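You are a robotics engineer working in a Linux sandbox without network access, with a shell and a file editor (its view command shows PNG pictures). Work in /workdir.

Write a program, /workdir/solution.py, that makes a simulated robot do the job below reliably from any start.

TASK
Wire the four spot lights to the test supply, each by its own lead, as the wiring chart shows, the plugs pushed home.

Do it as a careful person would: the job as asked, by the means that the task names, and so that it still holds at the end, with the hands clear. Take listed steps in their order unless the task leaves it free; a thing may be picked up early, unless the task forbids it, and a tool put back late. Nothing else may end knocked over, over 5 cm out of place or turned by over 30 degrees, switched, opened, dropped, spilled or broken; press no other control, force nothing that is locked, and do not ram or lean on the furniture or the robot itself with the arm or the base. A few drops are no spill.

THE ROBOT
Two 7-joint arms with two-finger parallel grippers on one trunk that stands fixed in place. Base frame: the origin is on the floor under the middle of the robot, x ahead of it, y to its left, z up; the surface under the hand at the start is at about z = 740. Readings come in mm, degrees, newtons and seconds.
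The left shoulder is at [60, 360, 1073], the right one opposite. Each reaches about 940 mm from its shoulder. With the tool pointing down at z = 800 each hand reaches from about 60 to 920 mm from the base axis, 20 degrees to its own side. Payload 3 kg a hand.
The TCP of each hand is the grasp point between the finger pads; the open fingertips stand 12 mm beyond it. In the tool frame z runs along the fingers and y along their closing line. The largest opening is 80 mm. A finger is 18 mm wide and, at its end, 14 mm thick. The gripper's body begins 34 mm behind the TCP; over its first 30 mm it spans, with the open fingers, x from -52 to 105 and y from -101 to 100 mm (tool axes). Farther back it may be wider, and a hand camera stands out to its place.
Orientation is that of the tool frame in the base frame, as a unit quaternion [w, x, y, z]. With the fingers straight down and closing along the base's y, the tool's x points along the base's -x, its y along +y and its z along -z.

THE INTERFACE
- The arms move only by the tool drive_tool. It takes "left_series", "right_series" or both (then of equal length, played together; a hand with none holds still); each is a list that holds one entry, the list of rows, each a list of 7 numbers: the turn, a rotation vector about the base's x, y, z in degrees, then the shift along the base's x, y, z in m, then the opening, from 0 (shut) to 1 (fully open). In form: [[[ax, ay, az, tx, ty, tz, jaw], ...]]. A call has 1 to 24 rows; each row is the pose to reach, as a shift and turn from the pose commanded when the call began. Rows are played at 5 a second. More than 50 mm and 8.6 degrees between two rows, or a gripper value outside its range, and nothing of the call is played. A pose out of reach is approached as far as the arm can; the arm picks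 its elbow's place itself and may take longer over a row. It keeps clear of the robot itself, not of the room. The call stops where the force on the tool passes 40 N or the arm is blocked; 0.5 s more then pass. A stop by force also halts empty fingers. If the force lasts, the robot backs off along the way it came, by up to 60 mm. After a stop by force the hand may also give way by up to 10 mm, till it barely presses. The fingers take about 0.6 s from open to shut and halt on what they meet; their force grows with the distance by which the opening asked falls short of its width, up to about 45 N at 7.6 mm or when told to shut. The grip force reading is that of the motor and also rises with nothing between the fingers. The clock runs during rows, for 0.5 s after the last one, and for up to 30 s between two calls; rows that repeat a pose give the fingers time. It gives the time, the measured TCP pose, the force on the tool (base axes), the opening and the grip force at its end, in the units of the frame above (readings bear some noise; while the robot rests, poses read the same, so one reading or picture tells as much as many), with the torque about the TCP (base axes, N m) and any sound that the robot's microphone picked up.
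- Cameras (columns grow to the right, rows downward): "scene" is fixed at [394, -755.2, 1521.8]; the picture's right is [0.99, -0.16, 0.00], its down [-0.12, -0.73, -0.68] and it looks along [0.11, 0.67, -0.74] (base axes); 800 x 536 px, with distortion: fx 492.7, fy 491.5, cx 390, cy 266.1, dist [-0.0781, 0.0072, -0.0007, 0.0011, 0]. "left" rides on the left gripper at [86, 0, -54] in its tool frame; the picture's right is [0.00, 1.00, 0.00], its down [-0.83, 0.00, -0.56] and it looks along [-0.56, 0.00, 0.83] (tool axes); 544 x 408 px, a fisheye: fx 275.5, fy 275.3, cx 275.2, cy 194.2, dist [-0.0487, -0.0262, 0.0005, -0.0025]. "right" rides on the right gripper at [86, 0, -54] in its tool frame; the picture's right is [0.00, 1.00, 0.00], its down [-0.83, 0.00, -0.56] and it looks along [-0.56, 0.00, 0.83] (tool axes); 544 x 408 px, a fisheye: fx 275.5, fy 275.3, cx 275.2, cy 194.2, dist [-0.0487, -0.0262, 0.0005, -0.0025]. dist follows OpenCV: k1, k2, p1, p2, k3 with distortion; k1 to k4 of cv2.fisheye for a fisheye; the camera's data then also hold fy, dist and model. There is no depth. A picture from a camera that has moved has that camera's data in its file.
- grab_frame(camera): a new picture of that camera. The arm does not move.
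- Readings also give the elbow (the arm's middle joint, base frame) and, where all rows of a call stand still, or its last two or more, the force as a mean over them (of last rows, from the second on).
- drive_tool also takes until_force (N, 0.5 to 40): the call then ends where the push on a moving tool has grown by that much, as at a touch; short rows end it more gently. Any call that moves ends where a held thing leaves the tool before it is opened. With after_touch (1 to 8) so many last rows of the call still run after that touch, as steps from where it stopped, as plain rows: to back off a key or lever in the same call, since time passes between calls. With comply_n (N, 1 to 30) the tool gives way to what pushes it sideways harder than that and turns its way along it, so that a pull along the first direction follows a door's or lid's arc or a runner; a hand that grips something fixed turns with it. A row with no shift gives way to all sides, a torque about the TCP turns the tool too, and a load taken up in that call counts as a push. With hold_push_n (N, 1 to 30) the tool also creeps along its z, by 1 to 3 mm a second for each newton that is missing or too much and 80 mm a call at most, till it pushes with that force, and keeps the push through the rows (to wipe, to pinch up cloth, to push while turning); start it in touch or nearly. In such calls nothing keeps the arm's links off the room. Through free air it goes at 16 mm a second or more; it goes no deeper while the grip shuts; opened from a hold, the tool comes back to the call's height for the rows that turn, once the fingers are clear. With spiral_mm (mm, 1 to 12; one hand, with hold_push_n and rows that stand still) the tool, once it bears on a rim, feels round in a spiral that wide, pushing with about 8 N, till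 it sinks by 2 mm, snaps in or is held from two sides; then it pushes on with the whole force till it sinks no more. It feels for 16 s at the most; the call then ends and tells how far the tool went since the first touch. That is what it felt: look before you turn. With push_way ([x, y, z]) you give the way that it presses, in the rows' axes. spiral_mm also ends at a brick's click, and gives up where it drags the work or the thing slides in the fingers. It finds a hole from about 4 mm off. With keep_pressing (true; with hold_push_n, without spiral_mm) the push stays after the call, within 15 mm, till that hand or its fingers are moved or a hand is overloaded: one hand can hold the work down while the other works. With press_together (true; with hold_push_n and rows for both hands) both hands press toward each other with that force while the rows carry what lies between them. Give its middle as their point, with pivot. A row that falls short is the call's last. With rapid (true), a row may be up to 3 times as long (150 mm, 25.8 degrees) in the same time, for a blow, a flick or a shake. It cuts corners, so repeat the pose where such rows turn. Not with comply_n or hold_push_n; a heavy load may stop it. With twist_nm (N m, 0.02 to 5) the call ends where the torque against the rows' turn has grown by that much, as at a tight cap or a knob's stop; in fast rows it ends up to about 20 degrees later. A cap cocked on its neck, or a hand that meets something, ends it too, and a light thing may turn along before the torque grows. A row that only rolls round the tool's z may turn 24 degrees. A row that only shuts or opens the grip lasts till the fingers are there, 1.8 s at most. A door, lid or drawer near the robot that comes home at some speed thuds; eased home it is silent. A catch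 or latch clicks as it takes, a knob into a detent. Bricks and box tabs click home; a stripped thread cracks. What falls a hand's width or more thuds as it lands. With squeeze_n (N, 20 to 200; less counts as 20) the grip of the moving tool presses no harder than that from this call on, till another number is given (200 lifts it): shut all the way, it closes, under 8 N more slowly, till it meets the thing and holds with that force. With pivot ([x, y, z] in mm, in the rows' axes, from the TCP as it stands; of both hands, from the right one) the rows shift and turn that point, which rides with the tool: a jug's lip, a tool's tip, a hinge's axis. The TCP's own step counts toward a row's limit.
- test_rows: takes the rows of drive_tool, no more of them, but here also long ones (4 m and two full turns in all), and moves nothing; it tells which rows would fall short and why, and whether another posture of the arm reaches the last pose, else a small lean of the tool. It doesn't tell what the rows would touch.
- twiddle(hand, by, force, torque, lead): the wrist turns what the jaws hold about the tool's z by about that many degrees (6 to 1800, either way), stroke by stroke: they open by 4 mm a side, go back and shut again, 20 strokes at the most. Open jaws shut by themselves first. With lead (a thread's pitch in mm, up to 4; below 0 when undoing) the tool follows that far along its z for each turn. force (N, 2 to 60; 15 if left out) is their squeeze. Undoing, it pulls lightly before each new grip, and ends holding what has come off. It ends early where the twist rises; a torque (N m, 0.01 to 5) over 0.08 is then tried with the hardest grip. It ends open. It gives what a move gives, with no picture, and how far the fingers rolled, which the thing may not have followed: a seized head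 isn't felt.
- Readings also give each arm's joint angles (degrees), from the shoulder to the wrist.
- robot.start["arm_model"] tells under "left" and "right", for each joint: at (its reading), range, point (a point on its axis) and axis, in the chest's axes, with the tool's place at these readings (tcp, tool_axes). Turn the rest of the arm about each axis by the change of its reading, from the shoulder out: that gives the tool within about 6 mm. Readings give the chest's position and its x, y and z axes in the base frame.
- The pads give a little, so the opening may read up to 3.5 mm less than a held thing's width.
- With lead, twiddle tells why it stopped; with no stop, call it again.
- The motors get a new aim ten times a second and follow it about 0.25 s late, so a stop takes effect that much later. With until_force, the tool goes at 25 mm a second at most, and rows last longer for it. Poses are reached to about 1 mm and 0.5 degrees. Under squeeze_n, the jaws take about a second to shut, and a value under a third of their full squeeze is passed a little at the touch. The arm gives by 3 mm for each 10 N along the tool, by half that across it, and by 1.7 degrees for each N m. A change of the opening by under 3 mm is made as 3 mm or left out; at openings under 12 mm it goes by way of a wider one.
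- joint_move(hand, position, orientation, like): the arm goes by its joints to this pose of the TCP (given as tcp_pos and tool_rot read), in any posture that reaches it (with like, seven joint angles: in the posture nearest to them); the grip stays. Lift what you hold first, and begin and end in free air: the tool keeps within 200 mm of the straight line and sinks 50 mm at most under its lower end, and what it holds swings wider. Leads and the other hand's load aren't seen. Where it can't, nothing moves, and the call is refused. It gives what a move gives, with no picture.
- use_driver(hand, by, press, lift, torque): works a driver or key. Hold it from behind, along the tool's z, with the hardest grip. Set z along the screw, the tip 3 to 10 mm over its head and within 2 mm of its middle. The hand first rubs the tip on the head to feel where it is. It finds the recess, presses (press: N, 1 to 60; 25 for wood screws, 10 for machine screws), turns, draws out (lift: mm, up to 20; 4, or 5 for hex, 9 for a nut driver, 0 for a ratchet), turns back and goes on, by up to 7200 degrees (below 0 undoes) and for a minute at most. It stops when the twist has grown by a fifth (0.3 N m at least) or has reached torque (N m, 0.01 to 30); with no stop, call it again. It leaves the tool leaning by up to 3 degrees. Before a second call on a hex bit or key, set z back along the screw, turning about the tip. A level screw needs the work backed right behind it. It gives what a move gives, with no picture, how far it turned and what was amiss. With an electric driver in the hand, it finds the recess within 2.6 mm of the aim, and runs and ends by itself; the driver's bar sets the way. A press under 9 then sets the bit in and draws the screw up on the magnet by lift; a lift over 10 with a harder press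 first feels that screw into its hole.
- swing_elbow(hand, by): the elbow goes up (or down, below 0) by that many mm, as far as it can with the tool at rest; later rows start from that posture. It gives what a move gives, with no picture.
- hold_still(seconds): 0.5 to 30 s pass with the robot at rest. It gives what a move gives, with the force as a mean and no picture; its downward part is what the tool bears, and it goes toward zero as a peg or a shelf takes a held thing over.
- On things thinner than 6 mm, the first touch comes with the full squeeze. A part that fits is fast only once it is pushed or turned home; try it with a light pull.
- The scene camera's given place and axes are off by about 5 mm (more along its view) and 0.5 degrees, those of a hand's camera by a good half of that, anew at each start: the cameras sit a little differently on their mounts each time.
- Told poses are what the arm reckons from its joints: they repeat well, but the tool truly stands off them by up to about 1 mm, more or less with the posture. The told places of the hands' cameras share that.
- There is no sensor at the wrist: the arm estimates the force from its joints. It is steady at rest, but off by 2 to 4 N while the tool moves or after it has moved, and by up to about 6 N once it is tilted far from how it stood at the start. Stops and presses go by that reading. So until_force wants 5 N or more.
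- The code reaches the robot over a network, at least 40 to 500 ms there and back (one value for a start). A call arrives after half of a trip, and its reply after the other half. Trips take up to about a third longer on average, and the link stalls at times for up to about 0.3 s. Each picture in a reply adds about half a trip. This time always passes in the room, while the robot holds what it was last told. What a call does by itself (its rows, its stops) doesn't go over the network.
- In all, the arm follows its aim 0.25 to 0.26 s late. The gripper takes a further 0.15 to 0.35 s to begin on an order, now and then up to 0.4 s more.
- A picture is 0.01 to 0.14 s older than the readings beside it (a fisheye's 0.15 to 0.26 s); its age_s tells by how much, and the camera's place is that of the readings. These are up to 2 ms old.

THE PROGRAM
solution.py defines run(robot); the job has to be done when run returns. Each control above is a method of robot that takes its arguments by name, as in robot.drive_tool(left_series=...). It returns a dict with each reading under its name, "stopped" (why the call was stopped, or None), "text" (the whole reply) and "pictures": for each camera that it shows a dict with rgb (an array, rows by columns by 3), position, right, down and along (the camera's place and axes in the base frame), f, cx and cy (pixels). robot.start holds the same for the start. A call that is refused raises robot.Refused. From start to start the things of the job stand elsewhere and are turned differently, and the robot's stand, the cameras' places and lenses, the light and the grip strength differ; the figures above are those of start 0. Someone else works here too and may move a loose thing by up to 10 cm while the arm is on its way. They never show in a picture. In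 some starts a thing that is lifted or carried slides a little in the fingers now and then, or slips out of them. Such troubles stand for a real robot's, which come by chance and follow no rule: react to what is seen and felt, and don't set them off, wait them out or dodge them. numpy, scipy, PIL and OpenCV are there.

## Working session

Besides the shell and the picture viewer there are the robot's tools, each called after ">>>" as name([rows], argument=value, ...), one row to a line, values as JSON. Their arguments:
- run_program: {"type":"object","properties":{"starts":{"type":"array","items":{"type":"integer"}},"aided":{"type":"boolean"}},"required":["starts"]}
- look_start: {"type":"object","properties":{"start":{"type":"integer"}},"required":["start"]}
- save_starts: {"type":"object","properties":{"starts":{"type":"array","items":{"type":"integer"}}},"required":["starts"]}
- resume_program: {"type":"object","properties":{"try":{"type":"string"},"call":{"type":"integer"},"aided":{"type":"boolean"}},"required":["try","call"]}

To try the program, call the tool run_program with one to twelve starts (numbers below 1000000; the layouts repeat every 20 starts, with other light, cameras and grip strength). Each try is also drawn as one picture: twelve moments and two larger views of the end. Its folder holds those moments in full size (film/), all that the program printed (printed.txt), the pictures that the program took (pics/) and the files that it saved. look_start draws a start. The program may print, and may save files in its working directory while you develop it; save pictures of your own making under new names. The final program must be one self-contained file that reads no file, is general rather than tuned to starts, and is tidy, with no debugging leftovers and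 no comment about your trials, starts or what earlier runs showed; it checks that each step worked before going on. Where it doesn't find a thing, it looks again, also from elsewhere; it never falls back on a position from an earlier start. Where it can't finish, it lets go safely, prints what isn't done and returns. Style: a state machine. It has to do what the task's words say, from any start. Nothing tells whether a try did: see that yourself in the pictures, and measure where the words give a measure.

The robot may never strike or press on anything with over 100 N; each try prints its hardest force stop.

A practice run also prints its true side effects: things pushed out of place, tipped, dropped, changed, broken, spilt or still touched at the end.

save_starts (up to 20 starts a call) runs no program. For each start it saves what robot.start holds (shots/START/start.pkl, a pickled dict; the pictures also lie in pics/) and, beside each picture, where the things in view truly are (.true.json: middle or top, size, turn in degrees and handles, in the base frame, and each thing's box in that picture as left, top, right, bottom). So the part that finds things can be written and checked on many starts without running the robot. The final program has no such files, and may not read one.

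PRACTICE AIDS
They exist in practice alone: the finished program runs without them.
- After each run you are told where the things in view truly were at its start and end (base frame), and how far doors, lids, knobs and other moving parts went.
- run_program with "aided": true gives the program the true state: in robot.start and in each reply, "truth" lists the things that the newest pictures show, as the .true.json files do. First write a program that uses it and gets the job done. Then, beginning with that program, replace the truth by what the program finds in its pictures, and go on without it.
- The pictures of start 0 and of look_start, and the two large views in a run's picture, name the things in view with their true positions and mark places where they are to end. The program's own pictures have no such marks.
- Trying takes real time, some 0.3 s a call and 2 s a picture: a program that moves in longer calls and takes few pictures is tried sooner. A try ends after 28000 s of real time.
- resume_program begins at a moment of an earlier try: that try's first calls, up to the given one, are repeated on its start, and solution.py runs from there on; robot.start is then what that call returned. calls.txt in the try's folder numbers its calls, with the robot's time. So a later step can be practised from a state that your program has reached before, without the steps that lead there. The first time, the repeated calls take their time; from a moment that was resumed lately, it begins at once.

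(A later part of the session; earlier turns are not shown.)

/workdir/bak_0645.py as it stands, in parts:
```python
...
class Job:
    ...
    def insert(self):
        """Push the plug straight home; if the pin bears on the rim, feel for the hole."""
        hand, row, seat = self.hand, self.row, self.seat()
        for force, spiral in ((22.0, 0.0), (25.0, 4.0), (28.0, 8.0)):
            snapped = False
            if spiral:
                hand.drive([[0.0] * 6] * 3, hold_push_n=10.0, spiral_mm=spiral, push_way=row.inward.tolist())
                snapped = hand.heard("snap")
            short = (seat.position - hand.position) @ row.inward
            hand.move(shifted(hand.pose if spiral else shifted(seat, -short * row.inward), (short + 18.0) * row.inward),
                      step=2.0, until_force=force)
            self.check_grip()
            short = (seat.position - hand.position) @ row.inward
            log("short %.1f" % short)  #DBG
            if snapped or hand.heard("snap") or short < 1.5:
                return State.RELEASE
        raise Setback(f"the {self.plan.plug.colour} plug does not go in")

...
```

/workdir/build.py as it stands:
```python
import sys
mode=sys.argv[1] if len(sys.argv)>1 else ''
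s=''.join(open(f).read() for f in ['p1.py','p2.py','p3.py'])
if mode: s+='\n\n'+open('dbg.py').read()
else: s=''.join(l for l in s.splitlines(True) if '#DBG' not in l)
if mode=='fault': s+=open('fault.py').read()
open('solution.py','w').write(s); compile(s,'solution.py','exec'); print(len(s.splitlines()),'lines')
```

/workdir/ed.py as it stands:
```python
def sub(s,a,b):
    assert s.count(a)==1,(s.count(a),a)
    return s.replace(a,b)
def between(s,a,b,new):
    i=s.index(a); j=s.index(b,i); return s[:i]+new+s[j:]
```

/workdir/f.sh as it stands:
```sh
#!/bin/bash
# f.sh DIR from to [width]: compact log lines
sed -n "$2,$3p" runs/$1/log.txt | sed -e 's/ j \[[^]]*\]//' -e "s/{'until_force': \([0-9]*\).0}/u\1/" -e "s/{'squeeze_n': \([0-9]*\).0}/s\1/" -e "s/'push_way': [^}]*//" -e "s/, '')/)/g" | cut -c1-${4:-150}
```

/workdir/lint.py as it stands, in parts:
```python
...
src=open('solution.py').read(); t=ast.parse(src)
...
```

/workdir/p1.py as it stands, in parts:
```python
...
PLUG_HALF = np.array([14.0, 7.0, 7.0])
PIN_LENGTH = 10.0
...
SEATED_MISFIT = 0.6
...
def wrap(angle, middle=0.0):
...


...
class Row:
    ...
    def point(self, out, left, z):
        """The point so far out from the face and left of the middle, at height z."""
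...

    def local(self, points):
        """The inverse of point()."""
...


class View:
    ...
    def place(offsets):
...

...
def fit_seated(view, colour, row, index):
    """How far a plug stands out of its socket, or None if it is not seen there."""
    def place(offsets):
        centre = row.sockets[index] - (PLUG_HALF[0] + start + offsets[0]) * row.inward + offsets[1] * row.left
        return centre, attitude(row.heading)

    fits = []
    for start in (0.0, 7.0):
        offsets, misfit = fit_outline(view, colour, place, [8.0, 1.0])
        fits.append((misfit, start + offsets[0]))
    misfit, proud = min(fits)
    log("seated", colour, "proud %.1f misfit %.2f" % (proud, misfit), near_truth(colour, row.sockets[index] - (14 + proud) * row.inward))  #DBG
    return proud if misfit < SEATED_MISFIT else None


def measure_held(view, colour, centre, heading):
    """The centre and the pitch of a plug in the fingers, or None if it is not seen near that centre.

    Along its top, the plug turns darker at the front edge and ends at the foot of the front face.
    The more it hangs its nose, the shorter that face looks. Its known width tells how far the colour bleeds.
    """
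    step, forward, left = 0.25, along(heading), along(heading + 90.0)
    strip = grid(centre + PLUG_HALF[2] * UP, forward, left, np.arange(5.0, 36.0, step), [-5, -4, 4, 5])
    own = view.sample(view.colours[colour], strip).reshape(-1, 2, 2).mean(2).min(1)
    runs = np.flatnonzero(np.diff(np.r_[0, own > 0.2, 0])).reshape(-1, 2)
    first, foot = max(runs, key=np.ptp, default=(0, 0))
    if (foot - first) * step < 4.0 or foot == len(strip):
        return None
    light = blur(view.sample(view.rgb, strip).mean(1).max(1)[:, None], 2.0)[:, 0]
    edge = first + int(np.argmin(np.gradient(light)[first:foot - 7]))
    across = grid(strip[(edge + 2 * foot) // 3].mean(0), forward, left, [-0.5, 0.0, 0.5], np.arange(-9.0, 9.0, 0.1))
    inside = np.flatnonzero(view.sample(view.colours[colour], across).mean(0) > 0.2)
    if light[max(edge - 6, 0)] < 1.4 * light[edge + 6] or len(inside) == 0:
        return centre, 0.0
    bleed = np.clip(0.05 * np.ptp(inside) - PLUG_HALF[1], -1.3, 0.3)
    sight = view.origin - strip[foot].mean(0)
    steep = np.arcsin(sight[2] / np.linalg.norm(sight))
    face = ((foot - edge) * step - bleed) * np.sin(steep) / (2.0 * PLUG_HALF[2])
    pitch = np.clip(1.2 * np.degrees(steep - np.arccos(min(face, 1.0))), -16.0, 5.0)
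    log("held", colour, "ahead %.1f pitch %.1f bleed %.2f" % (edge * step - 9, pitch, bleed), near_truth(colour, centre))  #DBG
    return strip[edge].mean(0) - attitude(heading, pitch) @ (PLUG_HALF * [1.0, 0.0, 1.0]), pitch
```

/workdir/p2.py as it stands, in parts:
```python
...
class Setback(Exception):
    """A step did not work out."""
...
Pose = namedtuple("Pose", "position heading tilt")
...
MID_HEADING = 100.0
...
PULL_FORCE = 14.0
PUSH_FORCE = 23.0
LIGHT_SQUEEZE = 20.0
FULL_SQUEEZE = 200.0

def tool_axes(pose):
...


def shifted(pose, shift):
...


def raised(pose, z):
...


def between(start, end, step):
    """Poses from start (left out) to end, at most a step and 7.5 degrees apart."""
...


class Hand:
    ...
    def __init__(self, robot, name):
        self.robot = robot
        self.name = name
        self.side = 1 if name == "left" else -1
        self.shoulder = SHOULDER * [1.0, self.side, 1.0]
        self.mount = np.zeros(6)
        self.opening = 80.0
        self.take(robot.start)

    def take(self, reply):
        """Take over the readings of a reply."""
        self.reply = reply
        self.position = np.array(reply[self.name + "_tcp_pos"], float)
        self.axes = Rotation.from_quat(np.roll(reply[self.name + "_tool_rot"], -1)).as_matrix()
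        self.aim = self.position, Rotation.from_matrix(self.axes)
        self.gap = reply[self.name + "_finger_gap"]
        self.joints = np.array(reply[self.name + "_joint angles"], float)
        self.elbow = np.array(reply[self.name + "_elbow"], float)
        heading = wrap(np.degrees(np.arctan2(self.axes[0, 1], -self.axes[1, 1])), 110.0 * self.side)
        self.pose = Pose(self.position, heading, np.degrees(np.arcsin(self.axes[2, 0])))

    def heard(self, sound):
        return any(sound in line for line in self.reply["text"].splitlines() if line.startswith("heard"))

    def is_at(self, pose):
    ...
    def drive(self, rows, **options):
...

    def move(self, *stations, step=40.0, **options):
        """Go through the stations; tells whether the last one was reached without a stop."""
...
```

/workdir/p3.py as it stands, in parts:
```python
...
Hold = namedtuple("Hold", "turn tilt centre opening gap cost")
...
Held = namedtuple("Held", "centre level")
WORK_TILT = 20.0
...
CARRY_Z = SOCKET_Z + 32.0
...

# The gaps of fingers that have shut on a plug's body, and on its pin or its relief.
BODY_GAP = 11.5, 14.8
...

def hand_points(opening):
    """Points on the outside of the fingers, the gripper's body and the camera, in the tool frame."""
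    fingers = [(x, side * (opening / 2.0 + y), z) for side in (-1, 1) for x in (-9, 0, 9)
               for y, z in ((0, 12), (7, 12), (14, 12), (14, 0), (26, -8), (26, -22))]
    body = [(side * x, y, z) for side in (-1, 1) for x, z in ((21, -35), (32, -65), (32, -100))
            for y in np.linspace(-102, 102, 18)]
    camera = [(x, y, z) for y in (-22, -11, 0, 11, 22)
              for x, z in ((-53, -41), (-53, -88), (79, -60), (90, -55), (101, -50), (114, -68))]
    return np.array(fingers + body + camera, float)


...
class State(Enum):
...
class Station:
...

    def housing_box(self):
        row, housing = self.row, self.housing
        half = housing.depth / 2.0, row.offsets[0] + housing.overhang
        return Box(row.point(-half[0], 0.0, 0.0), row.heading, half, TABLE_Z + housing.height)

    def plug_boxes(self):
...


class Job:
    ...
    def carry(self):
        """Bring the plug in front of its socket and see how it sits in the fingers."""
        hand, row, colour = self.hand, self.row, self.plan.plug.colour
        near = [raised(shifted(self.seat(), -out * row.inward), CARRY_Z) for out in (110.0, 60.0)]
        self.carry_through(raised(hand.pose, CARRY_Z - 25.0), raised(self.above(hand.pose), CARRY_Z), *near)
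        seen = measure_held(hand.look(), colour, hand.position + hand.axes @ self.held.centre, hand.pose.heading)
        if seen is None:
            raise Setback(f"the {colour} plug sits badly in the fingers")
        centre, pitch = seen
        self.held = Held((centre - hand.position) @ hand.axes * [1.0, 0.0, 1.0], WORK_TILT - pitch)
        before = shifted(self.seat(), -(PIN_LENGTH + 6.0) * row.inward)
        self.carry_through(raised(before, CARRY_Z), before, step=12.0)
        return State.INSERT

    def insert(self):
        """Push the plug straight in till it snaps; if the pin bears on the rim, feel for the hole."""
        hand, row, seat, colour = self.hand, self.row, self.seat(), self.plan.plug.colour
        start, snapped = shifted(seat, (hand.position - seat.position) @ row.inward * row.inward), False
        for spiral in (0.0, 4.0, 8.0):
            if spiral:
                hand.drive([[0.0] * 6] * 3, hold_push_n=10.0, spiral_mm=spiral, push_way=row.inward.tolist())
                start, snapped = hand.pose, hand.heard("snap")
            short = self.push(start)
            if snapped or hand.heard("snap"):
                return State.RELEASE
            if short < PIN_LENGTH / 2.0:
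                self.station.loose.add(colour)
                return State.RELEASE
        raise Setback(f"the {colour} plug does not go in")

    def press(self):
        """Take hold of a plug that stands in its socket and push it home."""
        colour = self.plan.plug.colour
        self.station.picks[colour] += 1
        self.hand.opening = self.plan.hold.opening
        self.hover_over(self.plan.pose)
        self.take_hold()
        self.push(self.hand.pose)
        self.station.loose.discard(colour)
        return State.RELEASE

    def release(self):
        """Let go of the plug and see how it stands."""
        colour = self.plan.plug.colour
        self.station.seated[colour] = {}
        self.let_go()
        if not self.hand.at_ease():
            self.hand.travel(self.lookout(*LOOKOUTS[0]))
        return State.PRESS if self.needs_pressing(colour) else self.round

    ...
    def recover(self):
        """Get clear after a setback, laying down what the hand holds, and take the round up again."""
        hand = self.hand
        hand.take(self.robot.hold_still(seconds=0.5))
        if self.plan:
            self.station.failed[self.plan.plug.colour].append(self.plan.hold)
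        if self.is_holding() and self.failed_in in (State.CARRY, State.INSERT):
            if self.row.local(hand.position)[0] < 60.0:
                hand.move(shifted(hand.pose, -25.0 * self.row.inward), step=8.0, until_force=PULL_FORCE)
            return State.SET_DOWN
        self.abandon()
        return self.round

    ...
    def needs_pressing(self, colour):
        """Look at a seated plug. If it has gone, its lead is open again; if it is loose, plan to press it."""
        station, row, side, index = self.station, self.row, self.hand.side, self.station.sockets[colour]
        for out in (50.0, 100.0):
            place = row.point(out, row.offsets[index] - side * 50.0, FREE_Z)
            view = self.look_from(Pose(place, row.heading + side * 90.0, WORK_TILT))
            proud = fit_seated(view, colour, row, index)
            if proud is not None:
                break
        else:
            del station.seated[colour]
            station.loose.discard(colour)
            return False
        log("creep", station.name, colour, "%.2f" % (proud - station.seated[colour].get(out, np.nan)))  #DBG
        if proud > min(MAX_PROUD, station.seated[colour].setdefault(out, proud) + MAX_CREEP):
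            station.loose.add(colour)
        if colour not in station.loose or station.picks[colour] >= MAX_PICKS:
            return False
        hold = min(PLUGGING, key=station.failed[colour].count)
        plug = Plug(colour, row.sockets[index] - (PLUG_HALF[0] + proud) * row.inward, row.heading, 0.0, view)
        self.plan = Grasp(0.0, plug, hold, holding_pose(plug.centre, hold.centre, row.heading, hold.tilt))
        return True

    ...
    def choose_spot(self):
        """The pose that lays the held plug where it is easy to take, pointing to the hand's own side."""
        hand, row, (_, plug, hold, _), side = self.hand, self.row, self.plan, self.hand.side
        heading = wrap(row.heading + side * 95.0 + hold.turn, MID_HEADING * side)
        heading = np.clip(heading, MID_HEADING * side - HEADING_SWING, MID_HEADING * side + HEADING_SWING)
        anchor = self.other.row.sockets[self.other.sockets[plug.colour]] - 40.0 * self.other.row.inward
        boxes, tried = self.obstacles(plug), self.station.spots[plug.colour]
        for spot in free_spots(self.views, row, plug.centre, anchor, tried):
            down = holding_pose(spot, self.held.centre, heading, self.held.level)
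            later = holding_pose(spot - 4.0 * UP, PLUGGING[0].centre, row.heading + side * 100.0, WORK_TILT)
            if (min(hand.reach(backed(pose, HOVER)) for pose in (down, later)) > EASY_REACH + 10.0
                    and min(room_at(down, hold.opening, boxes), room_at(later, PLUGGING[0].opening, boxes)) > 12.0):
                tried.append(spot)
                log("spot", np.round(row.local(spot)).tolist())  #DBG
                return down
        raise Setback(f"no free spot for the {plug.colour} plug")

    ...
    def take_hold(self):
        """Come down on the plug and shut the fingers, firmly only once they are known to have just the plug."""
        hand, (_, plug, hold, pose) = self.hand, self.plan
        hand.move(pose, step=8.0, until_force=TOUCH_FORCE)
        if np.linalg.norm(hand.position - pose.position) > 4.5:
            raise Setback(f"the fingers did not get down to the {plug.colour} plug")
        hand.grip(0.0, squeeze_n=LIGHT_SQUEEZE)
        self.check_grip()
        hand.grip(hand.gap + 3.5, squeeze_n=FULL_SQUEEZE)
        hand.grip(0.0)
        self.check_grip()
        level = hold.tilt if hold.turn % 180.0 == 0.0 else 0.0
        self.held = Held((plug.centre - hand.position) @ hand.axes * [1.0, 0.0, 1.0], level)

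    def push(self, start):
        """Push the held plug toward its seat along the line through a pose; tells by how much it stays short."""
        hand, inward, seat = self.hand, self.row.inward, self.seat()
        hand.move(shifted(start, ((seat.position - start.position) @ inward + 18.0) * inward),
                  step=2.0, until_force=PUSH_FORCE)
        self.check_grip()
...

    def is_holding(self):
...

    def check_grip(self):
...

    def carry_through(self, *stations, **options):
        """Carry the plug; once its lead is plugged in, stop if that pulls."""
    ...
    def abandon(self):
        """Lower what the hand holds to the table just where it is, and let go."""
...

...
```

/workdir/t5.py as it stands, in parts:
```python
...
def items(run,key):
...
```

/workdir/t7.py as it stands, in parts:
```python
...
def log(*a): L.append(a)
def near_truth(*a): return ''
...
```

View /workdir/v/a.png

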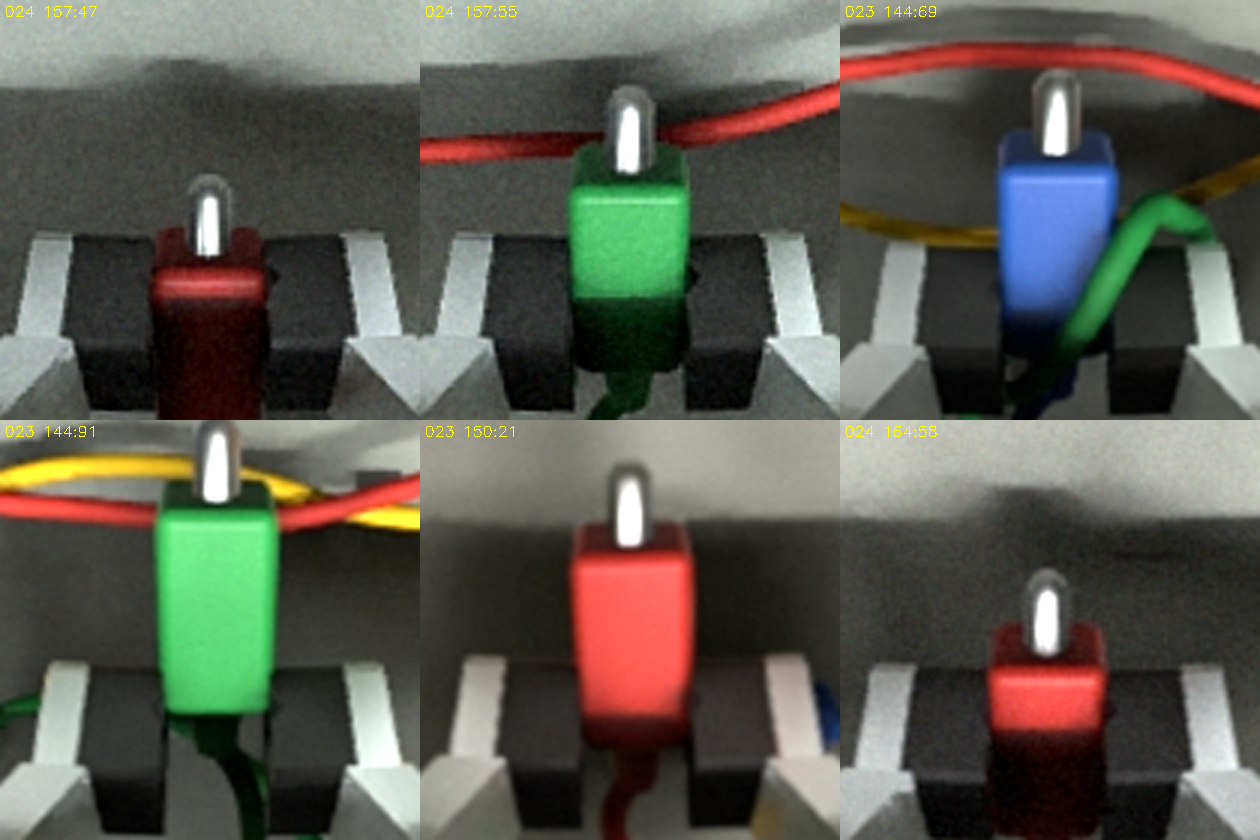

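```bash
cd /workdir && ./f.sh 026_start147 473 497 170; echo; ./f.sh 026_start163 386 408 170
```

```text
!! FAULT drop drop_far red [ 446. -377.  812.]
  .r t675 [446.0, -377.4, 812.3] h0.1 t20.1 F [0, 1, 0] g 22.1 N0 e245   
  .r t677 [446.0, -377.0, 812.1] h0.0 t20.3 F [0, 2, 0] g 12.5 N40 e245   
  .r t680 [496.1, -377.2, 812.1] h0.2 t19.6 F [0, 1, 1] g 12.5 N39 e247 u14  
  shot 62 right
held red ahead 7.5 pitch -14.9 bleed -0.90 T[5.5,-0.8,-9.0] tilt139
  .r t685 [532.7, -376.7, 783.9] h0.2 t35.2 F [-1, 2, 3] g 12.5 N39 e280 u14  
== INSERT lamp red
  .r t688 [548.6, -376.3, 783.2] h0.1 t34.4 F [-2, 1, 1] g 12.5 N40 e275 u23 TOUCH 
short -0.0
== RELEASE lamp red
  .r t690 [549.1, -377.5, 783.4] h0.1 t34.9 F [-1, 1, 2] g 24.6 N0 e275   
  .r t692 [531.6, -378.0, 885.1] h0.1 t35.3 F [1, 1, 1] g 24.6 N0 e240   
  .r t695 [404.4, -384.4, 944.9] h-89.6 t20.1 F [2, 0, 1] g 24.6 N0 e205   
  .r t696 [404.1, -384.9, 945.3] h-89.6 t20.1 F [2, 0, 1] g 24.6 N0 e263 joint_move  
  .r t698 [525.1, -326.7, 885.1] h-90.0 t20.0 F [-1, 0, 2] g 24.6 N0 e222   
  shot 63 right
seated red proud -25.1 misfit 0.25 T[-46.7,17.7,-32.5] tilt88
creep lamp red nan
== PRESS lamp red
  .r t703 [504.0, -376.8, 884.7] h0.3 t20.1 F [0, 1, 1] g 24.6 N0 e286   
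  .r t706 [503.8, -376.5, 832.8] h-0.0 t20.0 F [1, 1, 2] g 24.6 N0 e292 u10  
  .r t710 [562.6, -376.7, 800.5] h0.1 t19.9 F [-2, 0, 0] g 24.6 N0 e288 u8 TOUCH 
!! SETBACK in PRESS the fingers did not get down to the red plug
== RECOVER lamp red

!! FAULT ahead green
  .r t508 [437.5, -162.0, 756.7] h-28.3 t19.7 F [-4, 4, 1] g 25.0 N0 e268 u8  
  .r t510 [437.6, -162.3, 756.9] h-28.4 t19.8 F [-3, 4, 1] g 13.7 N18 e268 s20  
  .r t511 [437.6, -162.3, 756.9] h-28.4 t19.8 F [-3, 4, 1] g 16.6 N0 e268 s200  
  .r t513 [437.6, -162.3, 756.9] h-28.4 t19.7 F [-3, 4, 1] g 13.5 N24 e268   
== CARRY lamp green
  .r t519 [495.8, -196.4, 811.7] h-0.4 t19.9 F [-2, 4, 0] g 13.5 N24 e272 u14  
  shot 56 right
held green ahead 8.0 pitch -16.0 bleed -0.35 T[7.7,0.5,5.2] tilt65
  .r t523 [532.1, -196.7, 782.8] h-0.0 t35.9 F [-2, 5, 2] g 13.5 N24 e270 u14  
== INSERT lamp green
  .r t526 [543.0, -196.8, 783.8] h-0.2 t35.7 F [-3, 4, 2] g 13.5 N24 e268 u23 TOUCH 
short 5.2
  .r t533 [543.2, -196.9, 785.1] h-0.0 t35.5 F [-2, 4, 3] g 13.7 N24 e264 {'hold_push_n': 10.0, 'spiral_mm': 4.0, } stopped in row 3 (right hand): it sank and bears again
  .r t535 [543.2, -196.6, 785.2] h-0.0 t35.3 F [-2, 5, 1] g 13.7 N24 e262 u23 TOUCH 
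short 5.0
  .r t552 [543.6, -197.8, 790.0] h0.3 t34.5 F [-7, 11, -7] g 13.7 N24 e255 {'hold_push_n': 10.0, 'spiral_mm': 8.0, }  ['the right tool went since the first touch: [0.6, -
  .r t554 [546.0, -197.3, 794.5] h0.5 t34.4 F [-6, 3, 6] g 13.7 N24 e249 u23 TOUCH 
short 2.2
== RELEASE lamp green
  .r t556 [546.0, -197.3, 794.8] h0.5 t34.2 F [-2, 3, 1] g 24.6 N0 e248   
  .r t557 [530.5, -197.9, 883.6] h0.6 t33.8 F [-1, 4, 1] g 24.6 N0 e230   
  .r t560 [405.3, -285.3, 944.0] h-90.3 t19.9 F [1, 3, 0] g 24.6 N0 e214   
```

```bash
cd /workdir && cp p1.py p1_0900.py && cp p2.py p2_0900.py && cp p3.py p3_0900.py && cat > e_r1.py <<'EOF'
from ed import *
s=open('p1.py').read()
s=sub(s,'''    return proud if misfit < SEATED_MISFIT else None
''','''    return proud if misfit < SEATED_MISFIT and -4.0 < proud < PIN_LENGTH - 1.0 else None
''')
s=sub(s,'np.arange(5.0, 36.0, step), [-5, -4, 4, 5])','np.arange(-4.0, 36.0, step), [-5, -4, 4, 5])')
s=between(s,'''    if light[max(edge - 6, 0)] < 1.4''','''    return strip[edge].mean(0)''','''    sight = view.origin - strip[foot].mean(0)
    steep = np.arcsin(sight[2] / np.linalg.norm(sight))
    if light[max(edge - 6, 0)] > 1.4 * light[edge + 6] and len(inside):
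        bleed = np.clip(0.05 * np.ptp(inside) - PLUG_HALF[1], -1.3, 0.3)
        face = ((foot - edge) * step - bleed) * np.sin(steep) / (2.0 * PLUG_HALF[2])
        pitch = np.clip(1.2 * np.degrees(steep - np.arccos(min(face, 1.0))), -16.0, 5.0)
    else:
        edge, pitch = max(foot - int(2.0 * PLUG_HALF[2] / np.tan(steep) / step), 0), 0.0
    log("held", colour, "ahead %.1f pitch %.1f" % (edge * step - 18, pitch), near_truth(colour, centre))  #DBG
''')
s=sub(s,'''    The more it hangs its nose, the shorter that face looks. Its known width tells how far the colour bleeds.
''','''    The more it hangs its nose, the shorter that face looks. Its known width tells how far the colour bleeds.
    Where the edge does not show, the plug is taken to be level.
''')
open('p1.py','w').write(s)

s=open('p2.py').read()
s=sub(s,'''PUSH_FORCE = 23.0
''','''PUSH_FORCE = 23.0
FIRM_FORCE = 28.0
''')
s=sub(s,'''        self.opening = 80.0
''','''        self.opening = 80.0
        self.sounds = ""
''')
s=sub(s,'''        self.pose = Pose(self.position, heading, np.degrees(np.arcsin(self.axes[2, 0])))

    def heard(self, sound):
        return any(sound in line for line in self.reply["text"].splitlines() if line.startswith("heard"))
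''','''        self.pose = Pose(self.position, heading, np.degrees(np.arcsin(self.axes[2, 0])))
        self.sounds += "".join(line for line in reply["text"].splitlines() if line.startswith("heard"))
''')
open('p2.py','w').write(s)

s=open('p3.py').read()
s=between(s,'''# The gaps of fingers that have shut''','''def hand_points''','''# The gaps of fingers that have shut on a plug's sides, and on its ends.
SIDES_GAP = 11.5, 14.8
ENDS_GAP = 24.0, 29.5

# For plugging in, how far ahead of the TCP the plug's centre may be, and how far its nose may hang.
LEAST_AHEAD = -0.5
MOST_AHEAD = 14.0
MOST_DROOP = 9.0


def by_the_sides(turn, ahead, below, cost):
    centre = np.array([ahead, 0.0, -below]) @ tool_axes(Pose(None, 0.0, WORK_TILT))
    return Hold(turn, WORK_TILT, tuple(centre), 25.0, SIDES_GAP, cost)


def by_the_tips(turns, skews, tilts, gap, cost):
    """Pinches with the very fingertips. If they come skewed, they turn the plug as they shut."""
    return [Hold(turn + skew, tilt, (0.0, 0.0, 15.9), gap[1] + 8.5 + 0.2 * abs(skew), gap,
                 cost + abs(tilt) / 12.0 + abs(skew) / 5.0) for turn, skew, tilt in product(turns, skews, tilts)]


# Holds that leave the pin free: low or above the neighbouring cables, forward or farther back.
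PLUGGING = [by_the_sides(0.0, ahead, below, cost + more)
            for ahead, cost in ((4.5, 0.0), (10.0, 1.5)) for below, more in ((10.0, 0.0), (13.5, 1.0))]

# Holds for moving a plug to a better place. Leaning back and square to a housing, the fingertips
# can take a plug from its very foot, where the hand is too wide for any other hold.
MOVING = ([by_the_sides(turn, ahead, 11.0, 2.0 + abs(ahead) / 8.0) for turn in (0.0, 180.0) for ahead in (-8, 0, 8)]
          + by_the_tips((-90.0, 90.0), (-16, -8, 0, 8, 16), (-22, 20, 30, 41, 47), ENDS_GAP, 1.0)
          + by_the_tips((0.0, 180.0), (-30, -20, -10, 0, 10, 20, 30), (35, 47), SIDES_GAP, 1.5))


''')
s=between(s,'''        if seen is None:
            raise Setback(f"the {colour} plug sits badly''','''        self.carry_through(raised(before, CARRY_Z), before, step=12.0)''','''        if seen is None:
            raise Setback(f"the {colour} plug is not seen in the fingers")
        offset, pitch = seen[0] - hand.position, seen[1]
        self.held = Held(offset @ hand.axes * [1.0, 0.0, 1.0], WORK_TILT - pitch)
        if not LEAST_AHEAD < offset @ row.inward < MOST_AHEAD or -pitch > MOST_DROOP + self.station.picks[colour]:
            raise Setback(f"the {colour} plug has slid in the fingers")
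        before = shifted(self.seat(), -(PIN_LENGTH + 10.0) * row.inward)
''')
s=between(s,'''        """Push the plug straight in till it snaps''','''    def press(self):''','''        """Push the plug in till it snaps. If the pin bears on the rim, feel for the hole; if it sticks, push harder."""
        hand, row, seat = self.hand, self.row, self.seat()
        hand.sounds = ""
        start = shifted(seat, (hand.position - seat.position) @ row.inward * row.inward)
        short = self.push(start, PUSH_FORCE)
        for spiral in (4.0, 8.0):
            if "snap" not in hand.sounds and short > PIN_LENGTH / 2.0:
                hand.drive([[0.0] * 6] * 3, hold_push_n=10.0, spiral_mm=spiral, push_way=row.inward.tolist())
                start = hand.pose
                short = self.push(start, PUSH_FORCE)
        if "snap" not in hand.sounds and abs(short) < PIN_LENGTH / 2.0:
            self.push(start, FIRM_FORCE)
        if "snap" not in hand.sounds:
            raise Setback(f"the {self.plan.plug.colour} plug does not go home")
        return State.RELEASE

''')
s=sub(s,'''        self.push(self.hand.pose)
        self.station.loose.discard(colour)
''','''        self.push(self.hand.pose, FIRM_FORCE)
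''')
s=between(s,'''        hand = self.hand
        hand.take(self.robot.hold_still(seconds=0.5))
        if self.plan:''','''        self.abandon()
        return self.round''','''        hand, station = self.hand, self.station
        hand.take(self.robot.hold_still(seconds=0.5))
        if self.failed_in in (State.CARRY, State.INSERT):
            if self.row.local(hand.position)[0] < 60.0:
                hand.move(shifted(hand.pose, -25.0 * self.row.inward), step=8.0, until_force=PUSH_FORCE)
            if self.is_holding():
                return State.SET_DOWN
        elif self.plan:
            station.failed[self.plan.plug.colour].append(self.plan.hold)
            if self.failed_in is State.PRESS and hand.gap < SIDES_GAP[0]:
                del station.seated[self.plan.plug.colour]
''')
s=sub(s,'''        self.station.seated[colour] = {}
''','''        self.station.seated[colour] = {}
        self.station.loose.discard(colour)
''')
s=sub(s,'''            del station.seated[colour]
            station.loose.discard(colour)
''','''            del station.seated[colour]
''')
s=sub(s,'''        heading = wrap(row.heading + side * 95.0 + hold.turn, MID_HEADING * side)
''','''        heading = wrap(row.heading + side * 95.0 + 90.0 * round(hold.turn / 90.0), MID_HEADING * side)
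''')
s=sub(s,'''        level = hold.tilt if hold.turn % 180.0 == 0.0 else 0.0
''','''        level = hold.tilt if hold.gap == SIDES_GAP else 0.0
''')
s=sub(s,'''    def push(self, start):''','''    def push(self, start, force):''')
s=sub(s,'''                  step=2.0, until_force=PUSH_FORCE)''','''                  step=2.0, until_force=force)''')
open('p3.py','w').write(s)
EOF
python3 e_r1.py && python3 build.py && python3 lint.py 2>/dev/null; grep -n "BODY_GAP\|THIN\|\.heard" p?.py; cat t7.py | head -30
```

```text
1248 lines
unused ['_', '__init__', 'approach', 'carry', 'choose', 'clear', 'insert', 'next_round', 'press', 'recover', 'release', 'set_down', 'survey', 'verify']
undefined []
import re,glob,pickle,sys
exec(open('p1.py').read())
L=[]
def log(*a): L.append(a)
def near_truth(*a): return ''
R=[]
for d in sorted(glob.glob(sys.argv[1])):
    for l in open(d+'/log.txt'):
        if l.startswith('  shot'): n=int(l.split()[1])
        m=re.match(r'held (\w+) (.*) T(\[.*?\])( tilt(\d+))?',l)
        if m:
            p=pickle.load(open(f'{d}/v{n:03d}.pkl','rb')); T=p['truth']; T=T['things'] if isinstance(T,dict) else T
            t=min([t for t in T if t['name']==m[1]+' plug'],key=lambda t:np.linalg.norm(np.array(t['centre'])-p['pos']))
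            c=np.array(t['centre'])-eval(m[3]); h=np.degrees(np.arctan2(p['axes'][0,1],-p['axes'][1,1]))
            r=measure_held(View(p['picture'],p['mount']),m[1],c,h)
            if r is None: print('none',d,n); continue
            v=[float(x) for x in L[-1][2].split()[1::2]]
            R.append((d[5:],n,m[1],*v,r[1],int(m[5] or 90)-90,*(np.array(t['centre'])-r[0])))
A=np.array([r[3:] for r in R]); e=A[:,1]-A[:,4]
print('err',e.mean().round(1),e.std().round(1),{c:(round(e[[r[2]==c for r in R]].mean(),1),round(e[[r[2]==c for r in R]].std(),1)) for c in HUES})
print('centre err',A[:,5:].mean(0).round(2),A[:,5:].std(0).round(2),A[:,2].min(),A[:,2].max())
for r,a in zip(R,A):
    if abs(a[4])>3 or abs(a[3])>4.5: print(*r[:3],a.round(1).tolist())
```

```bash
cd /workdir && cat > e_r2.py <<'EOF'
from ed import *
s=open('p3.py').read()
s=sub(s,'''        self.station.seated[colour] = {}
        self.station.loose.discard(colour)
''','''        self.station.seated[colour] = {}
''')
s=sub(s,'''        self.push(self.hand.pose, FIRM_FORCE)
''','''        self.push(self.hand.pose, FIRM_FORCE)
        self.station.loose.discard(colour)
''')
s=sub(s,'''            del station.seated[colour]
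''','''            station.unseat(colour)
''')
s=between(s,'''        hand, station = self.hand, self.station
        hand.take(self.robot.hold_still(seconds=0.5))''','''        self.abandon()
        return self.round''','''        hand, station, colour = self.hand, self.station, self.plan and self.plan.plug.colour
        hand.take(self.robot.hold_still(seconds=0.5))
        if self.failed_in in (State.CARRY, State.INSERT):
            if self.row.local(hand.position)[0] < 60.0:
                hand.move(shifted(hand.pose, -25.0 * self.row.inward), step=8.0, until_force=PUSH_FORCE)
            if self.is_holding():
                return State.SET_DOWN
            if self.failed_in is State.INSERT:
                station.loose.add(colour)
                return State.RELEASE
        elif self.failed_in is State.PRESS and hand.gap < SIDES_GAP[0]:
            station.unseat(colour)
        elif colour:
            station.failed[colour].append(self.plan.hold)
''')
s=sub(s,'''    def housing_box(self):''','''    def unseat(self, colour):
        del self.seated[colour]
        self.loose.discard(colour)

    def housing_box(self):''')
s=sub(s,'''                  step=2.0, until_force=force)
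        self.check_grip()
''','''                  step=2.0, until_force=force)
''')
s=sub(s,'''            if "snap" not in hand.sounds and short > PIN_LENGTH / 2.0:
''','''            if "snap" not in hand.sounds and short > PIN_LENGTH / 2.0:
                self.check_grip()
''')
open('p3.py','w').write(s)
EOF
python3 e_r2.py && python3 build.py && python3 lint.py 2>/dev/null
cat > t13.py <<'EOF'
# coverage of holds for plugs at the foot of a housing
import sys,types
def load(fs):
    g={}; src=''.join(open(f).read() for f in fs); exec(''.join(l for l in src.splitlines(True) if '#DBG' not in l),g); return g
import numpy as np
for name,fs in (('old',['p1_0900.py','p2_0900.py','p3_0900.py']),('new',['p1.py','p2.py','p3.py'])):
    g=load(fs); g['lead_cost']=lambda *a:0.0
    M=[h for h in g['MOVING'] if h.gap[0]>5]
    for st,hs,side,y in (('supply',g['SUPPLY'],1,85.),('lamp',g['LAMPS'],-1,-238.)):
        rng=np.random.default_rng(0); res=[]
        hand=g['Hand'].__new__(g['Hand']); hand.side=side; hand.shoulder=g['SHOULDER']*[1,side,1]
        S=g['Station'](st,hand,hs,None); S.row=g['Row'](hs,[575,y,780],0); S.sockets=dict(zip(g['HUES'],range(4)))
        while len(res)<300:
            out=rng.uniform(8,70); h=rng.uniform(-180,180); k=rng.integers(4); left=S.row.offsets[k]+rng.uniform(-35,35)
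            c,s=np.cos(np.radians(h)),abs(np.sin(np.radians(h)))
            if out<max(abs(c)*14+7*s,24*c+2*s,-30*c+3): continue
            S.seated={col:{} for col,i in S.sockets.items() if i!=k and rng.random()<0.5}
            p=g['Plug']('x',S.row.point(out,left,747),h,0,None)
            G=g['plan_grasps'](p,M,[S.housing_box(),*S.plug_boxes()],hand)
            res.append((out,h,len(G)>0,len(S.seated)))
        R=np.array(res)
        print(name,st,[ '%d-%d:%.0f%%'%(a,b,100*R[(R[:,0]>=a)&(R[:,0]<b),2].mean()) for a,b in ((8,20),(20,30),(30,40),(40,55),(55,70))])
        if name=='new': print(sorted([(int(r[0]),int(r[1]),int(r[3])) for r in R if not r[2]]))
EOF
python3 t13.py
```

```text
1255 lines
unused ['_', '__init__', 'approach', 'carry', 'choose', 'clear', 'insert', 'next_round', 'press', 'recover', 'release', 'set_down', 'survey', 'verify']
undefined []
old supply ['8-20:71%', '20-30:49%', '30-40:69%', '40-55:85%', '55-70:100%']
old lamp ['8-20:95%', '20-30:69%', '30-40:55%', '40-55:74%', '55-70:63%']
new supply ['8-20:62%', '20-30:69%', '30-40:92%', '40-55:99%', '55-70:100%']
[(8, 94, 1), (10, -102, 2), (10, 82, 2), (12, -65, 1), (15, 65, 2), (18, -94, 2), (18, 54, 1), (18, 110, 3), (21, -49, 2), (22, 75, 1), (23, -97, 2), (23, -62, 1), (24, -129, 2), (24, -44, 3), (25, -33, 1), (26, -20, 1), (27, -118, 2), (27, 77, 2), (28, -69, 2), (28, 128, 1), (30, -61, 2), (30, 67, 2), (35, 106, 3), (36, -74, 2), (40, -37, 1)]
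new lamp ['8-20:95%', '20-30:95%', '30-40:100%', '40-55:100%', '55-70:100%']
[(18, 110, 3), (23, -62, 1), (25, -33, 1)]
```

```bash
cd /workdir && python3 build.py dbg
```

```text
1294 lines
```

>>> run_program(starts=[150,157,164,153], aided=true)

```text
start 150: the program ran to its end; ended at 631 s after 335 calls; force stops 0; side effects: none; picture: runs/027_start150/film.png
truly, at the start (base frame, mm): red lead middle [491.0, -204.0, 744.0]; red plug middle [516.0, 35.0, 747.0], turned 4.0 degrees; red plug middle [470.0, -443.0, 747.0], turned -180.0 degrees; blue lead middle [466.0, -147.0, 757.0]; blue plug middle [458.0, 78.0, 747.0], turned 0.0 degrees; blue plug middle [513.0, -366.0, 747.0], turned -158.0 degrees; yellow lead middle [341.0, -73.0, 743.0]; yellow plug middle [362.0, 165.0, 747.0], turned -1.0 degrees; yellow plug middle [293.0, -307.0, 747.0], turned -17.0 degrees; green lead middle [348.0, -118.0, 743.0]; green plug middle [309.0, 105.0, 747.0], turned 16.0 degrees; green plug middle [413.0, -336.0, 747.0], turned -149.0 degrees; green stick lamp middle [544.0, 311.0, 803.0], turned -170.0 degrees; red stick lamp middle [480.0, 311.0, 803.0], turned -130.0 degrees; green stick lamp middle [416.0, 311.0, 803.0], turned 30.0 degrees; red stick lamp middle [544.0, 375.0, 803.0], turned -10.0 degrees
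truly, at the end (base frame, mm): red lead middle [515.0, -106.0, 769.0]; red plug middle [560.0, 109.0, 780.0], turned -66.0 degrees; red plug middle [561.0, -328.0, 780.0], turned -101.0 degrees; blue lead middle [512.0, -41.0, 762.0]; blue plug middle [561.0, 60.0, 780.0], turned -111.0 degrees; blue plug middle [561.0, -165.0, 780.0], turned -176.0 degrees; yellow lead middle [500.0, -197.0, 772.0]; yellow plug middle [561.0, 10.0, 780.0], turned 86.0 degrees; yellow plug middle [561.0, -411.0, 780.0], turned 154.0 degrees; green lead middle [454.0, -148.0, 755.0]; green plug middle [561.0, -40.0, 780.0], turned 99.0 degrees; green plug middle [561.0, -247.0, 780.0], turned 166.0 degrees; green stick lamp middle [416.0, 439.0, 803.0], turned -50.0 degrees; red stick lamp middle [416.0, 375.0, 803.0], turned 150.0 degrees; green stick lamp middle [480.0, 439.0, 803.0], turned 110.0 degrees; red stick lamp middle [480.0, 375.0, 803.0], turned -90.0 degrees
All four lamps are wired as the chart shows.

start 157: the program ran to its end; ended at 654 s after 352 calls; force stops 0; side effects: none; picture: runs/027_start157/film.png
truly, at the start (base frame, mm): red lead middle [524.0, -213.0, 743.0]; red plug middle [469.0, 22.0, 747.0], turned 22.0 degrees; red plug middle [578.0, -447.0, 747.0], turned 23.0 degrees; blue lead middle [609.0, -31.0, 743.0]; blue plug middle [586.0, 197.0, 747.0], turned 25.0 degrees; blue plug middle [633.0, -258.0, 747.0], turned 20.0 degrees; yellow lead middle [444.0, -188.0, 743.0]; yellow plug middle [389.0, 46.0, 747.0], turned 21.0 degrees; yellow plug middle [500.0, -423.0, 747.0], turned 22.0 degrees; green lead middle [620.0, -142.0, 743.0]; green plug middle [637.0, 88.0, 747.0], turned 61.0 degrees; green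 plug middle [657.0, -369.0, 747.0], turned 54.0 degrees; red stick lamp middle [580.0, 361.0, 803.0], turned -130.0 degrees; green stick lamp middle [516.0, 361.0, 803.0], turned 30.0 degrees; green stick lamp middle [644.0, 361.0, 803.0], turned -170.0 degrees; red stick lamp middle [580.0, 425.0, 803.0], turned -90.0 degrees
truly, at the end (base frame, mm): red lead middle [607.0, -56.0, 773.0]; red plug middle [660.0, 158.0, 780.0], turned 81.0 degrees; red plug middle [661.0, -278.0, 780.0], turned -107.0 degrees; blue lead middle [555.0, -9.0, 755.0]; blue plug middle [661.0, 110.0, 780.0], turned -155.0 degrees; blue plug middle [661.0, -115.0, 780.0], turned 3.0 degrees; yellow lead middle [600.0, -146.0, 775.0]; yellow plug middle [661.0, 60.0, 780.0], turned -86.0 degrees; yellow plug middle [661.0, -361.0, 780.0], turned 165.0 degrees; green lead middle [546.0, -96.0, 759.0]; green plug middle [661.0, 10.0, 780.0], turned 39.0 degrees; green plug middle [661.0, -197.0, 780.0], turned 3.0 degrees; red stick lamp middle [516.0, 425.0, 803.0], turned 150.0 degrees; green stick lamp middle [516.0, 361.0, 803.0], turned 30.0 degrees; green stick lamp middle [516.0, 489.0, 803.0], turned -50.0 degrees; guard nut middle [455.0, -605.0, 746.0], turned -90.0 degrees
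All four lamps are wired as the chart shows.

start 164: the program ran to its end; ended at 638 s after 375 calls; force stops 0; side effects: none; picture: runs/027_start164/film.png
truly, at the start (base frame, mm): red lead middle [444.0, -206.0, 743.0]; red plug middle [417.0, 34.0, 747.0], turned 16.0 degrees; red plug middle [471.0, -445.0, 747.0], turned 16.0 degrees; blue lead middle [535.0, -85.0, 744.0]; blue plug middle [540.0, 141.0, 747.0], turned 0.0 degrees; blue plug middle [531.0, -309.0, 747.0], turned -87.0 degrees; yellow lead middle [389.0, -71.0, 743.0]; yellow plug middle [386.0, 170.0, 747.0], turned 8.0 degrees; yellow plug middle [391.0, -311.0, 747.0], turned 10.0 degrees; green lead middle [523.0, -217.0, 744.0]; green plug middle [528.0, 6.0, 747.0], turned -87.0 degrees; green plug middle [526.0, -441.0, 747.0], turned 8.0 degrees; green stick lamp middle [544.0, 361.0, 803.0], turned -170.0 degrees; wiring chart middle [805.0, -52.0, 908.0], turned -97.0 degrees; red stick lamp middle [480.0, 361.0, 803.0], turned -130.0 degrees; red stick lamp middle [544.0, 425.0, 803.0], turned -10.0 degrees
truly, at the end (base frame, mm): red lead middle [510.0, -56.0, 775.0]; red plug middle [560.0, 159.0, 780.0], turned -83.0 degrees; red plug middle [561.0, -278.0, 780.0], turned 110.0 degrees; blue lead middle [459.0, -15.0, 756.0]; blue plug middle [560.0, 110.0, 780.0], turned 61.0 degrees; blue plug middle [561.0, -115.0, 780.0], turned 173.0 degrees; yellow lead middle [502.0, -145.0, 772.0]; yellow plug middle [561.0, 60.0, 780.0], turned -88.0 degrees; yellow plug middle [561.0, -361.0, 780.0], turned -171.0 degrees; green lead middle [477.0, -115.0, 756.0]; green plug middle [561.0, 10.0, 780.0], turned 8.0 degrees; green plug middle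 [561.0, -197.0, 779.0], turned -176.0 degrees; guard nut middle [355.0, -605.0, 746.0], turned -90.0 degrees; fan motor middle [340.0, -700.0, 797.0], turned -82.0 degrees; bowl guard middle [520.0, -620.0, 759.0], turned -90.0 degrees
carry: the red plug has slid in the fingers
All four lamps are wired as the chart shows.

start 153: the program ran to its end; ended at 498 s after 299 calls; force stops 0; side effects: none; picture: runs/027_start153/film.png
truly, at the start (base frame, mm): red lead middle [396.0, -125.0, 743.0]; red plug middle [376.0, 115.0, 747.0], turned 34.0 degrees; red plug middle [440.0, -362.0, 747.0], turned 41.0 degrees; blue lead middle [441.0, 20.0, 743.0]; blue plug middle [398.0, 242.0, 747.0], turned 11.0 degrees; blue plug middle [485.0, -202.0, 747.0], turned -11.0 degrees; yellow lead middle [337.0, -36.0, 743.0]; yellow plug middle [333.0, 204.0, 747.0], turned 18.0 degrees; yellow plug middle [341.0, -277.0, 747.0], turned 25.0 degrees; green lead middle [448.0, 19.0, 744.0]; green plug middle [487.0, 244.0, 747.0], turned 9.0 degrees; green plug middle [413.0, -208.0, 747.0], turned 1.0 degrees; light switch rocker middle [935.0, -200.0, 1193.0], turned to 7.0 degrees (shut -7.0, open 7.0); wiring chart middle [796.0, -68.0, 908.0], turned -88.0 degrees; red stick lamp middle [480.0, 411.0, 803.0], turned -130.0 degrees; green stick lamp middle [544.0, 411.0, 803.0], turned -170.0 degrees
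truly, at the end (base frame, mm): red lead middle [507.0, -6.0, 772.0]; red plug middle [560.0, 209.0, 780.0], turned -83.0 degrees; blue lead middle [453.0, 47.0, 755.0]; blue plug middle [561.0, 160.0, 780.0], turned 50.0 degrees; blue plug middle [561.0, -65.0, 780.0], turned -151.0 degrees; yellow lead middle [498.0, -96.0, 769.0]; yellow plug middle [561.0, 110.0, 780.0], turned 42.0 degrees; yellow plug middle [561.0, -311.0, 780.0], turned -171.0 degrees; green lead middle [483.0, -74.0, 767.0]; green plug middle [561.0, 60.0, 779.0], turned 0.0 degrees; green plug middle [561.0, -147.0, 780.0], turned -159.0 degrees; green stick lamp middle [416.0, 411.0, 803.0], turned 30.0 degrees; red stick lamp middle [416.0, 475.0, 803.0], turned 150.0 degrees; red stick lamp middle [480.0, 411.0, 803.0], turned -130.0 degrees; red stick lamp middle [480.0, 475.0, 803.0], turned -90.0 degrees; green stick lamp middle [416.0, 539.0, 803.0], turned -50.0 degrees
truly, parts that move: light switch rocker turns from -7 (shut) to 7 (open) degrees: 7 at the start, 7 to 7 on the way, 7 at the end
All four lamps are wired as the chart shows.
```

```bash
cd /workdir && for s in 150 157 164 153; do echo "-- $s"; grep -E "^(held|== SET_DOWN)" runs/027_start$s/log.txt | sed -e 's/== SET_DOWN.*/SD/' -e 's/held //' -e 's/ahead //' -e 's/pitch //' | tr '\n' '|'; echo; done; for x in 023_start150 024_start157 024_start164; do echo "-- $x"; grep -E "^(held|== SET_DOWN)" runs/$x/log.txt | sed -e 's/== SET_DOWN.*/SD/' -e 's/held //' -e 's/ahead //' -e 's/pitch //' -e 's/ bleed.*//' | tr '\n' '|'; echo; done
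```

```text
-- 150
SD|red 5.2 -5.3 T[4.6,1.3,1.5] tilt82|blue 1.2 -1.1 T[1.2,0.6,-0.3] tilt89|yellow 0.5 0.3 T[0.6,0.6,-0.1]|green 1.5 -1.8 T[1.2,0.8,-0.8]|SD|red 1.0 -0.5 T[0.4,0.1,-0.1]|blue 1.0 -1.1 T[0.9,-0.6,1.9] tilt88|SD|green 1.0 0.2 T[0.7,-0.3,0.8]|SD|yellow 1.2 -0.1 T[0.8,-0.2,0.2]|
-- 157
SD|SD|green 0.0 -0.6 T[0.6,0.1,0.8]|SD|blue -0.2 0.6 T[0.5,-0.2,-0.0]|red 0.0 -2.7 T[0.7,0.7,0.1]|yellow -1.0 0.5 T[-0.0,0.0,0.3] tilt91|SD|blue 1.0 0.2 T[0.2,-0.1,-0.3]|red 0.5 -0.5 T[0.1,0.4,0.5]|SD|green 1.8 -0.3 T[1.1,-0.3,0.2]|yellow 1.2 -0.3 T[0.8,-0.1,0.2]|
-- 164
SD|SD|blue 1.0 -1.5 T[0.5,0.6,0.2]|red 0.0 0.8 T[-0.3,-0.4,0.6] tilt91|yellow 1.0 0.2 T[0.4,0.3,-0.4]|green 1.8 -1.6 T[1.4,0.2,-0.1]|SD|blue 1.0 -0.8 T[0.9,-0.4,0.4]|SD|green 1.0 -3.5 T[1.3,-0.8,0.2] tilt89|red -5.0 -1.7 T[-4.7,-0.8,0.3] tilt91|SD|red 1.0 -1.3 T[0.7,-1.0,-0.1]|yellow 0.8 -1.5 T[0.9,-0.9,0.3]|
-- 153
SD|green 0.8 -1.8 T[0.7,-0.3,0.2]|blue 0.2 0.2 T[-0.5,-0.2,0.3] tilt91|red 0.5 0.3 T[-0.3,-0.3,-0.4]|yellow -0.2 0.3 T[-0.3,-0.1,0.5]|SD|blue 1.5 -0.2 T[1.6,-0.5,0.4]|green 1.2 -2.1 T[1.4,-0.0,0.4] tilt89|red 1.0 -2.8 T[0.2,-0.6,0.0]|yellow 1.0 1.1 T[1.0,-0.9,-0.2] tilt93|
-- 023_start150
SD|red 6.5 -4.0|blue 1.2 -1.1|yellow 1.2 0.3|green 0.2 -0.8|SD|red 0.5 -0.5|blue 0.8 -0.1|SD|green 0.8 1.1|SD|yellow 0.8 -2.4|
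-- 024_start157
SD|SD|green 0.2 2.4|SD|blue -0.8 1.0|red 0.0 -1.0|yellow -0.2 -1.9|SD|blue 1.2 0.2|SD|green 0.8 -0.8|yellow 1.2 -0.4|
-- 024_start164
SD|SD|blue 0.5 -2.1|red 0.2 -1.2|yellow 0.8 1.2|green 2.0 -3.6|SD|blue 0.8 -0.8|SD|green 2.0 -3.7|red -5.0 -2.1|yellow 1.2 -0.9|
```

```bash
cd /workdir && n=$(grep -n "held red ahead -5.0" runs/027_start164/log.txt | cut -d: -f1); ./f.sh 027_start164 $((n-14)) $((n+1)) 170; n=$(grep -n "held red ahead 5.2" runs/027_start150/log.txt | cut -d: -f1); ./f.sh 027_start150 $((n-13)) $((n+5)) 170
```

```text
  .r t487 [433.3, -225.0, 884.7] h-85.1 t20.3 F [-1, -1, 0] g 25.3 N0 e276   
  .r t491 [433.6, -224.9, 799.5] h-84.5 t20.1 F [-1, 0, 0] g 25.3 N0 e278 u10  
  shot 57 right
hover [([434.7, -246.1, 747.0], -84, 0.14, [-0.4, -1.0, 0.0], 'T[0.3,-0.9,0.0]')]
plan red cost 0.1 0.0 20.0 [1.0, 0.0, 11.0]
  .r t496 [433.5, -233.1, 779.7] h-83.5 t20.1 F [-2, 0, 0] g 25.3 N0 e277 u10  
== GRASP lamp red
  .r t497 [434.2, -241.2, 757.4] h-83.6 t19.7 F [-1, 0, -1] g 25.3 N0 e278 u8  
  .r t499 [434.3, -241.5, 757.5] h-83.6 t19.7 F [-2, 1, 0] g 13.3 N18 e278 s20  
  .r t500 [434.3, -241.6, 757.6] h-83.6 t19.7 F [-1, 0, 0] g 16.3 N0 e278 s200  
  .r t501 [434.3, -241.6, 757.5] h-83.6 t19.7 F [-2, 1, 0] g 13.1 N32 e278   
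== CARRY lamp red
  .r t509 [495.9, -278.4, 812.3] h0.4 t20.2 F [-2, 1, 0] g 13.1 N32 e294 u14  
  shot 58 right
held red ahead -5.0 pitch -1.7 T[-4.7,-0.8,0.3] tilt91
!! SETBACK in CARRY the red plug has slid in the fingers
  .l t139 [433.4, -12.8, 798.9] h100.6 t19.8 F [0, -1, -1] g 25.2 N0 e196 u10  
  shot 20 left
hover [([430.4, 7.9, 747.0], 102, 0.14, [0.5, 1.1, 0.0], 'T[-0.4,2.1,2.0] tilt81')]
plan red cost 0.3 0.0 20.0 [1.0, 0.0, 11.0]
  .l t143 [433.4, -4.7, 779.8] h101.6 t20.1 F [0, -2, 0] g 25.2 N0 e197 u10  
== GRASP supply red
  .l t145 [431.6, 3.5, 757.1] h102.1 t20.2 F [0, -1, 1] g 25.2 N0 e197 u8  
  .l t147 [431.5, 3.4, 757.0] h102.2 t20.2 F [0, -1, 1] g 13.3 N20 e198 s20  
  .l t149 [431.5, 3.4, 757.0] h102.2 t20.2 F [0, -1, 1] g 16.6 N0 e198 s200  
  .l t150 [431.5, 3.4, 756.9] h102.2 t20.2 F [0, -1, 1] g 13.3 N24 e198   
== CARRY supply red
  .l t154 [496.0, 109.1, 812.3] h0.3 t19.6 F [0, -1, 0] g 13.3 N24 e234   
  shot 21 left
held red ahead 5.2 pitch -5.3 T[4.6,1.3,1.5] tilt82
  .l t158 [530.2, 108.9, 788.1] h-0.6 t25.4 F [0, -2, -1] g 13.3 N24 e229   
== INSERT supply red
  .l t162 [550.8, 109.1, 788.2] h-0.3 t25.1 F [0, 0, 1] g 13.3 N24 e224 u23 TOUCH ['heard: snap']
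short -0.4
== RELEASE supply red
```

```bash
cd /workdir && python3 build.py fault
```

```text
1338 lines
```

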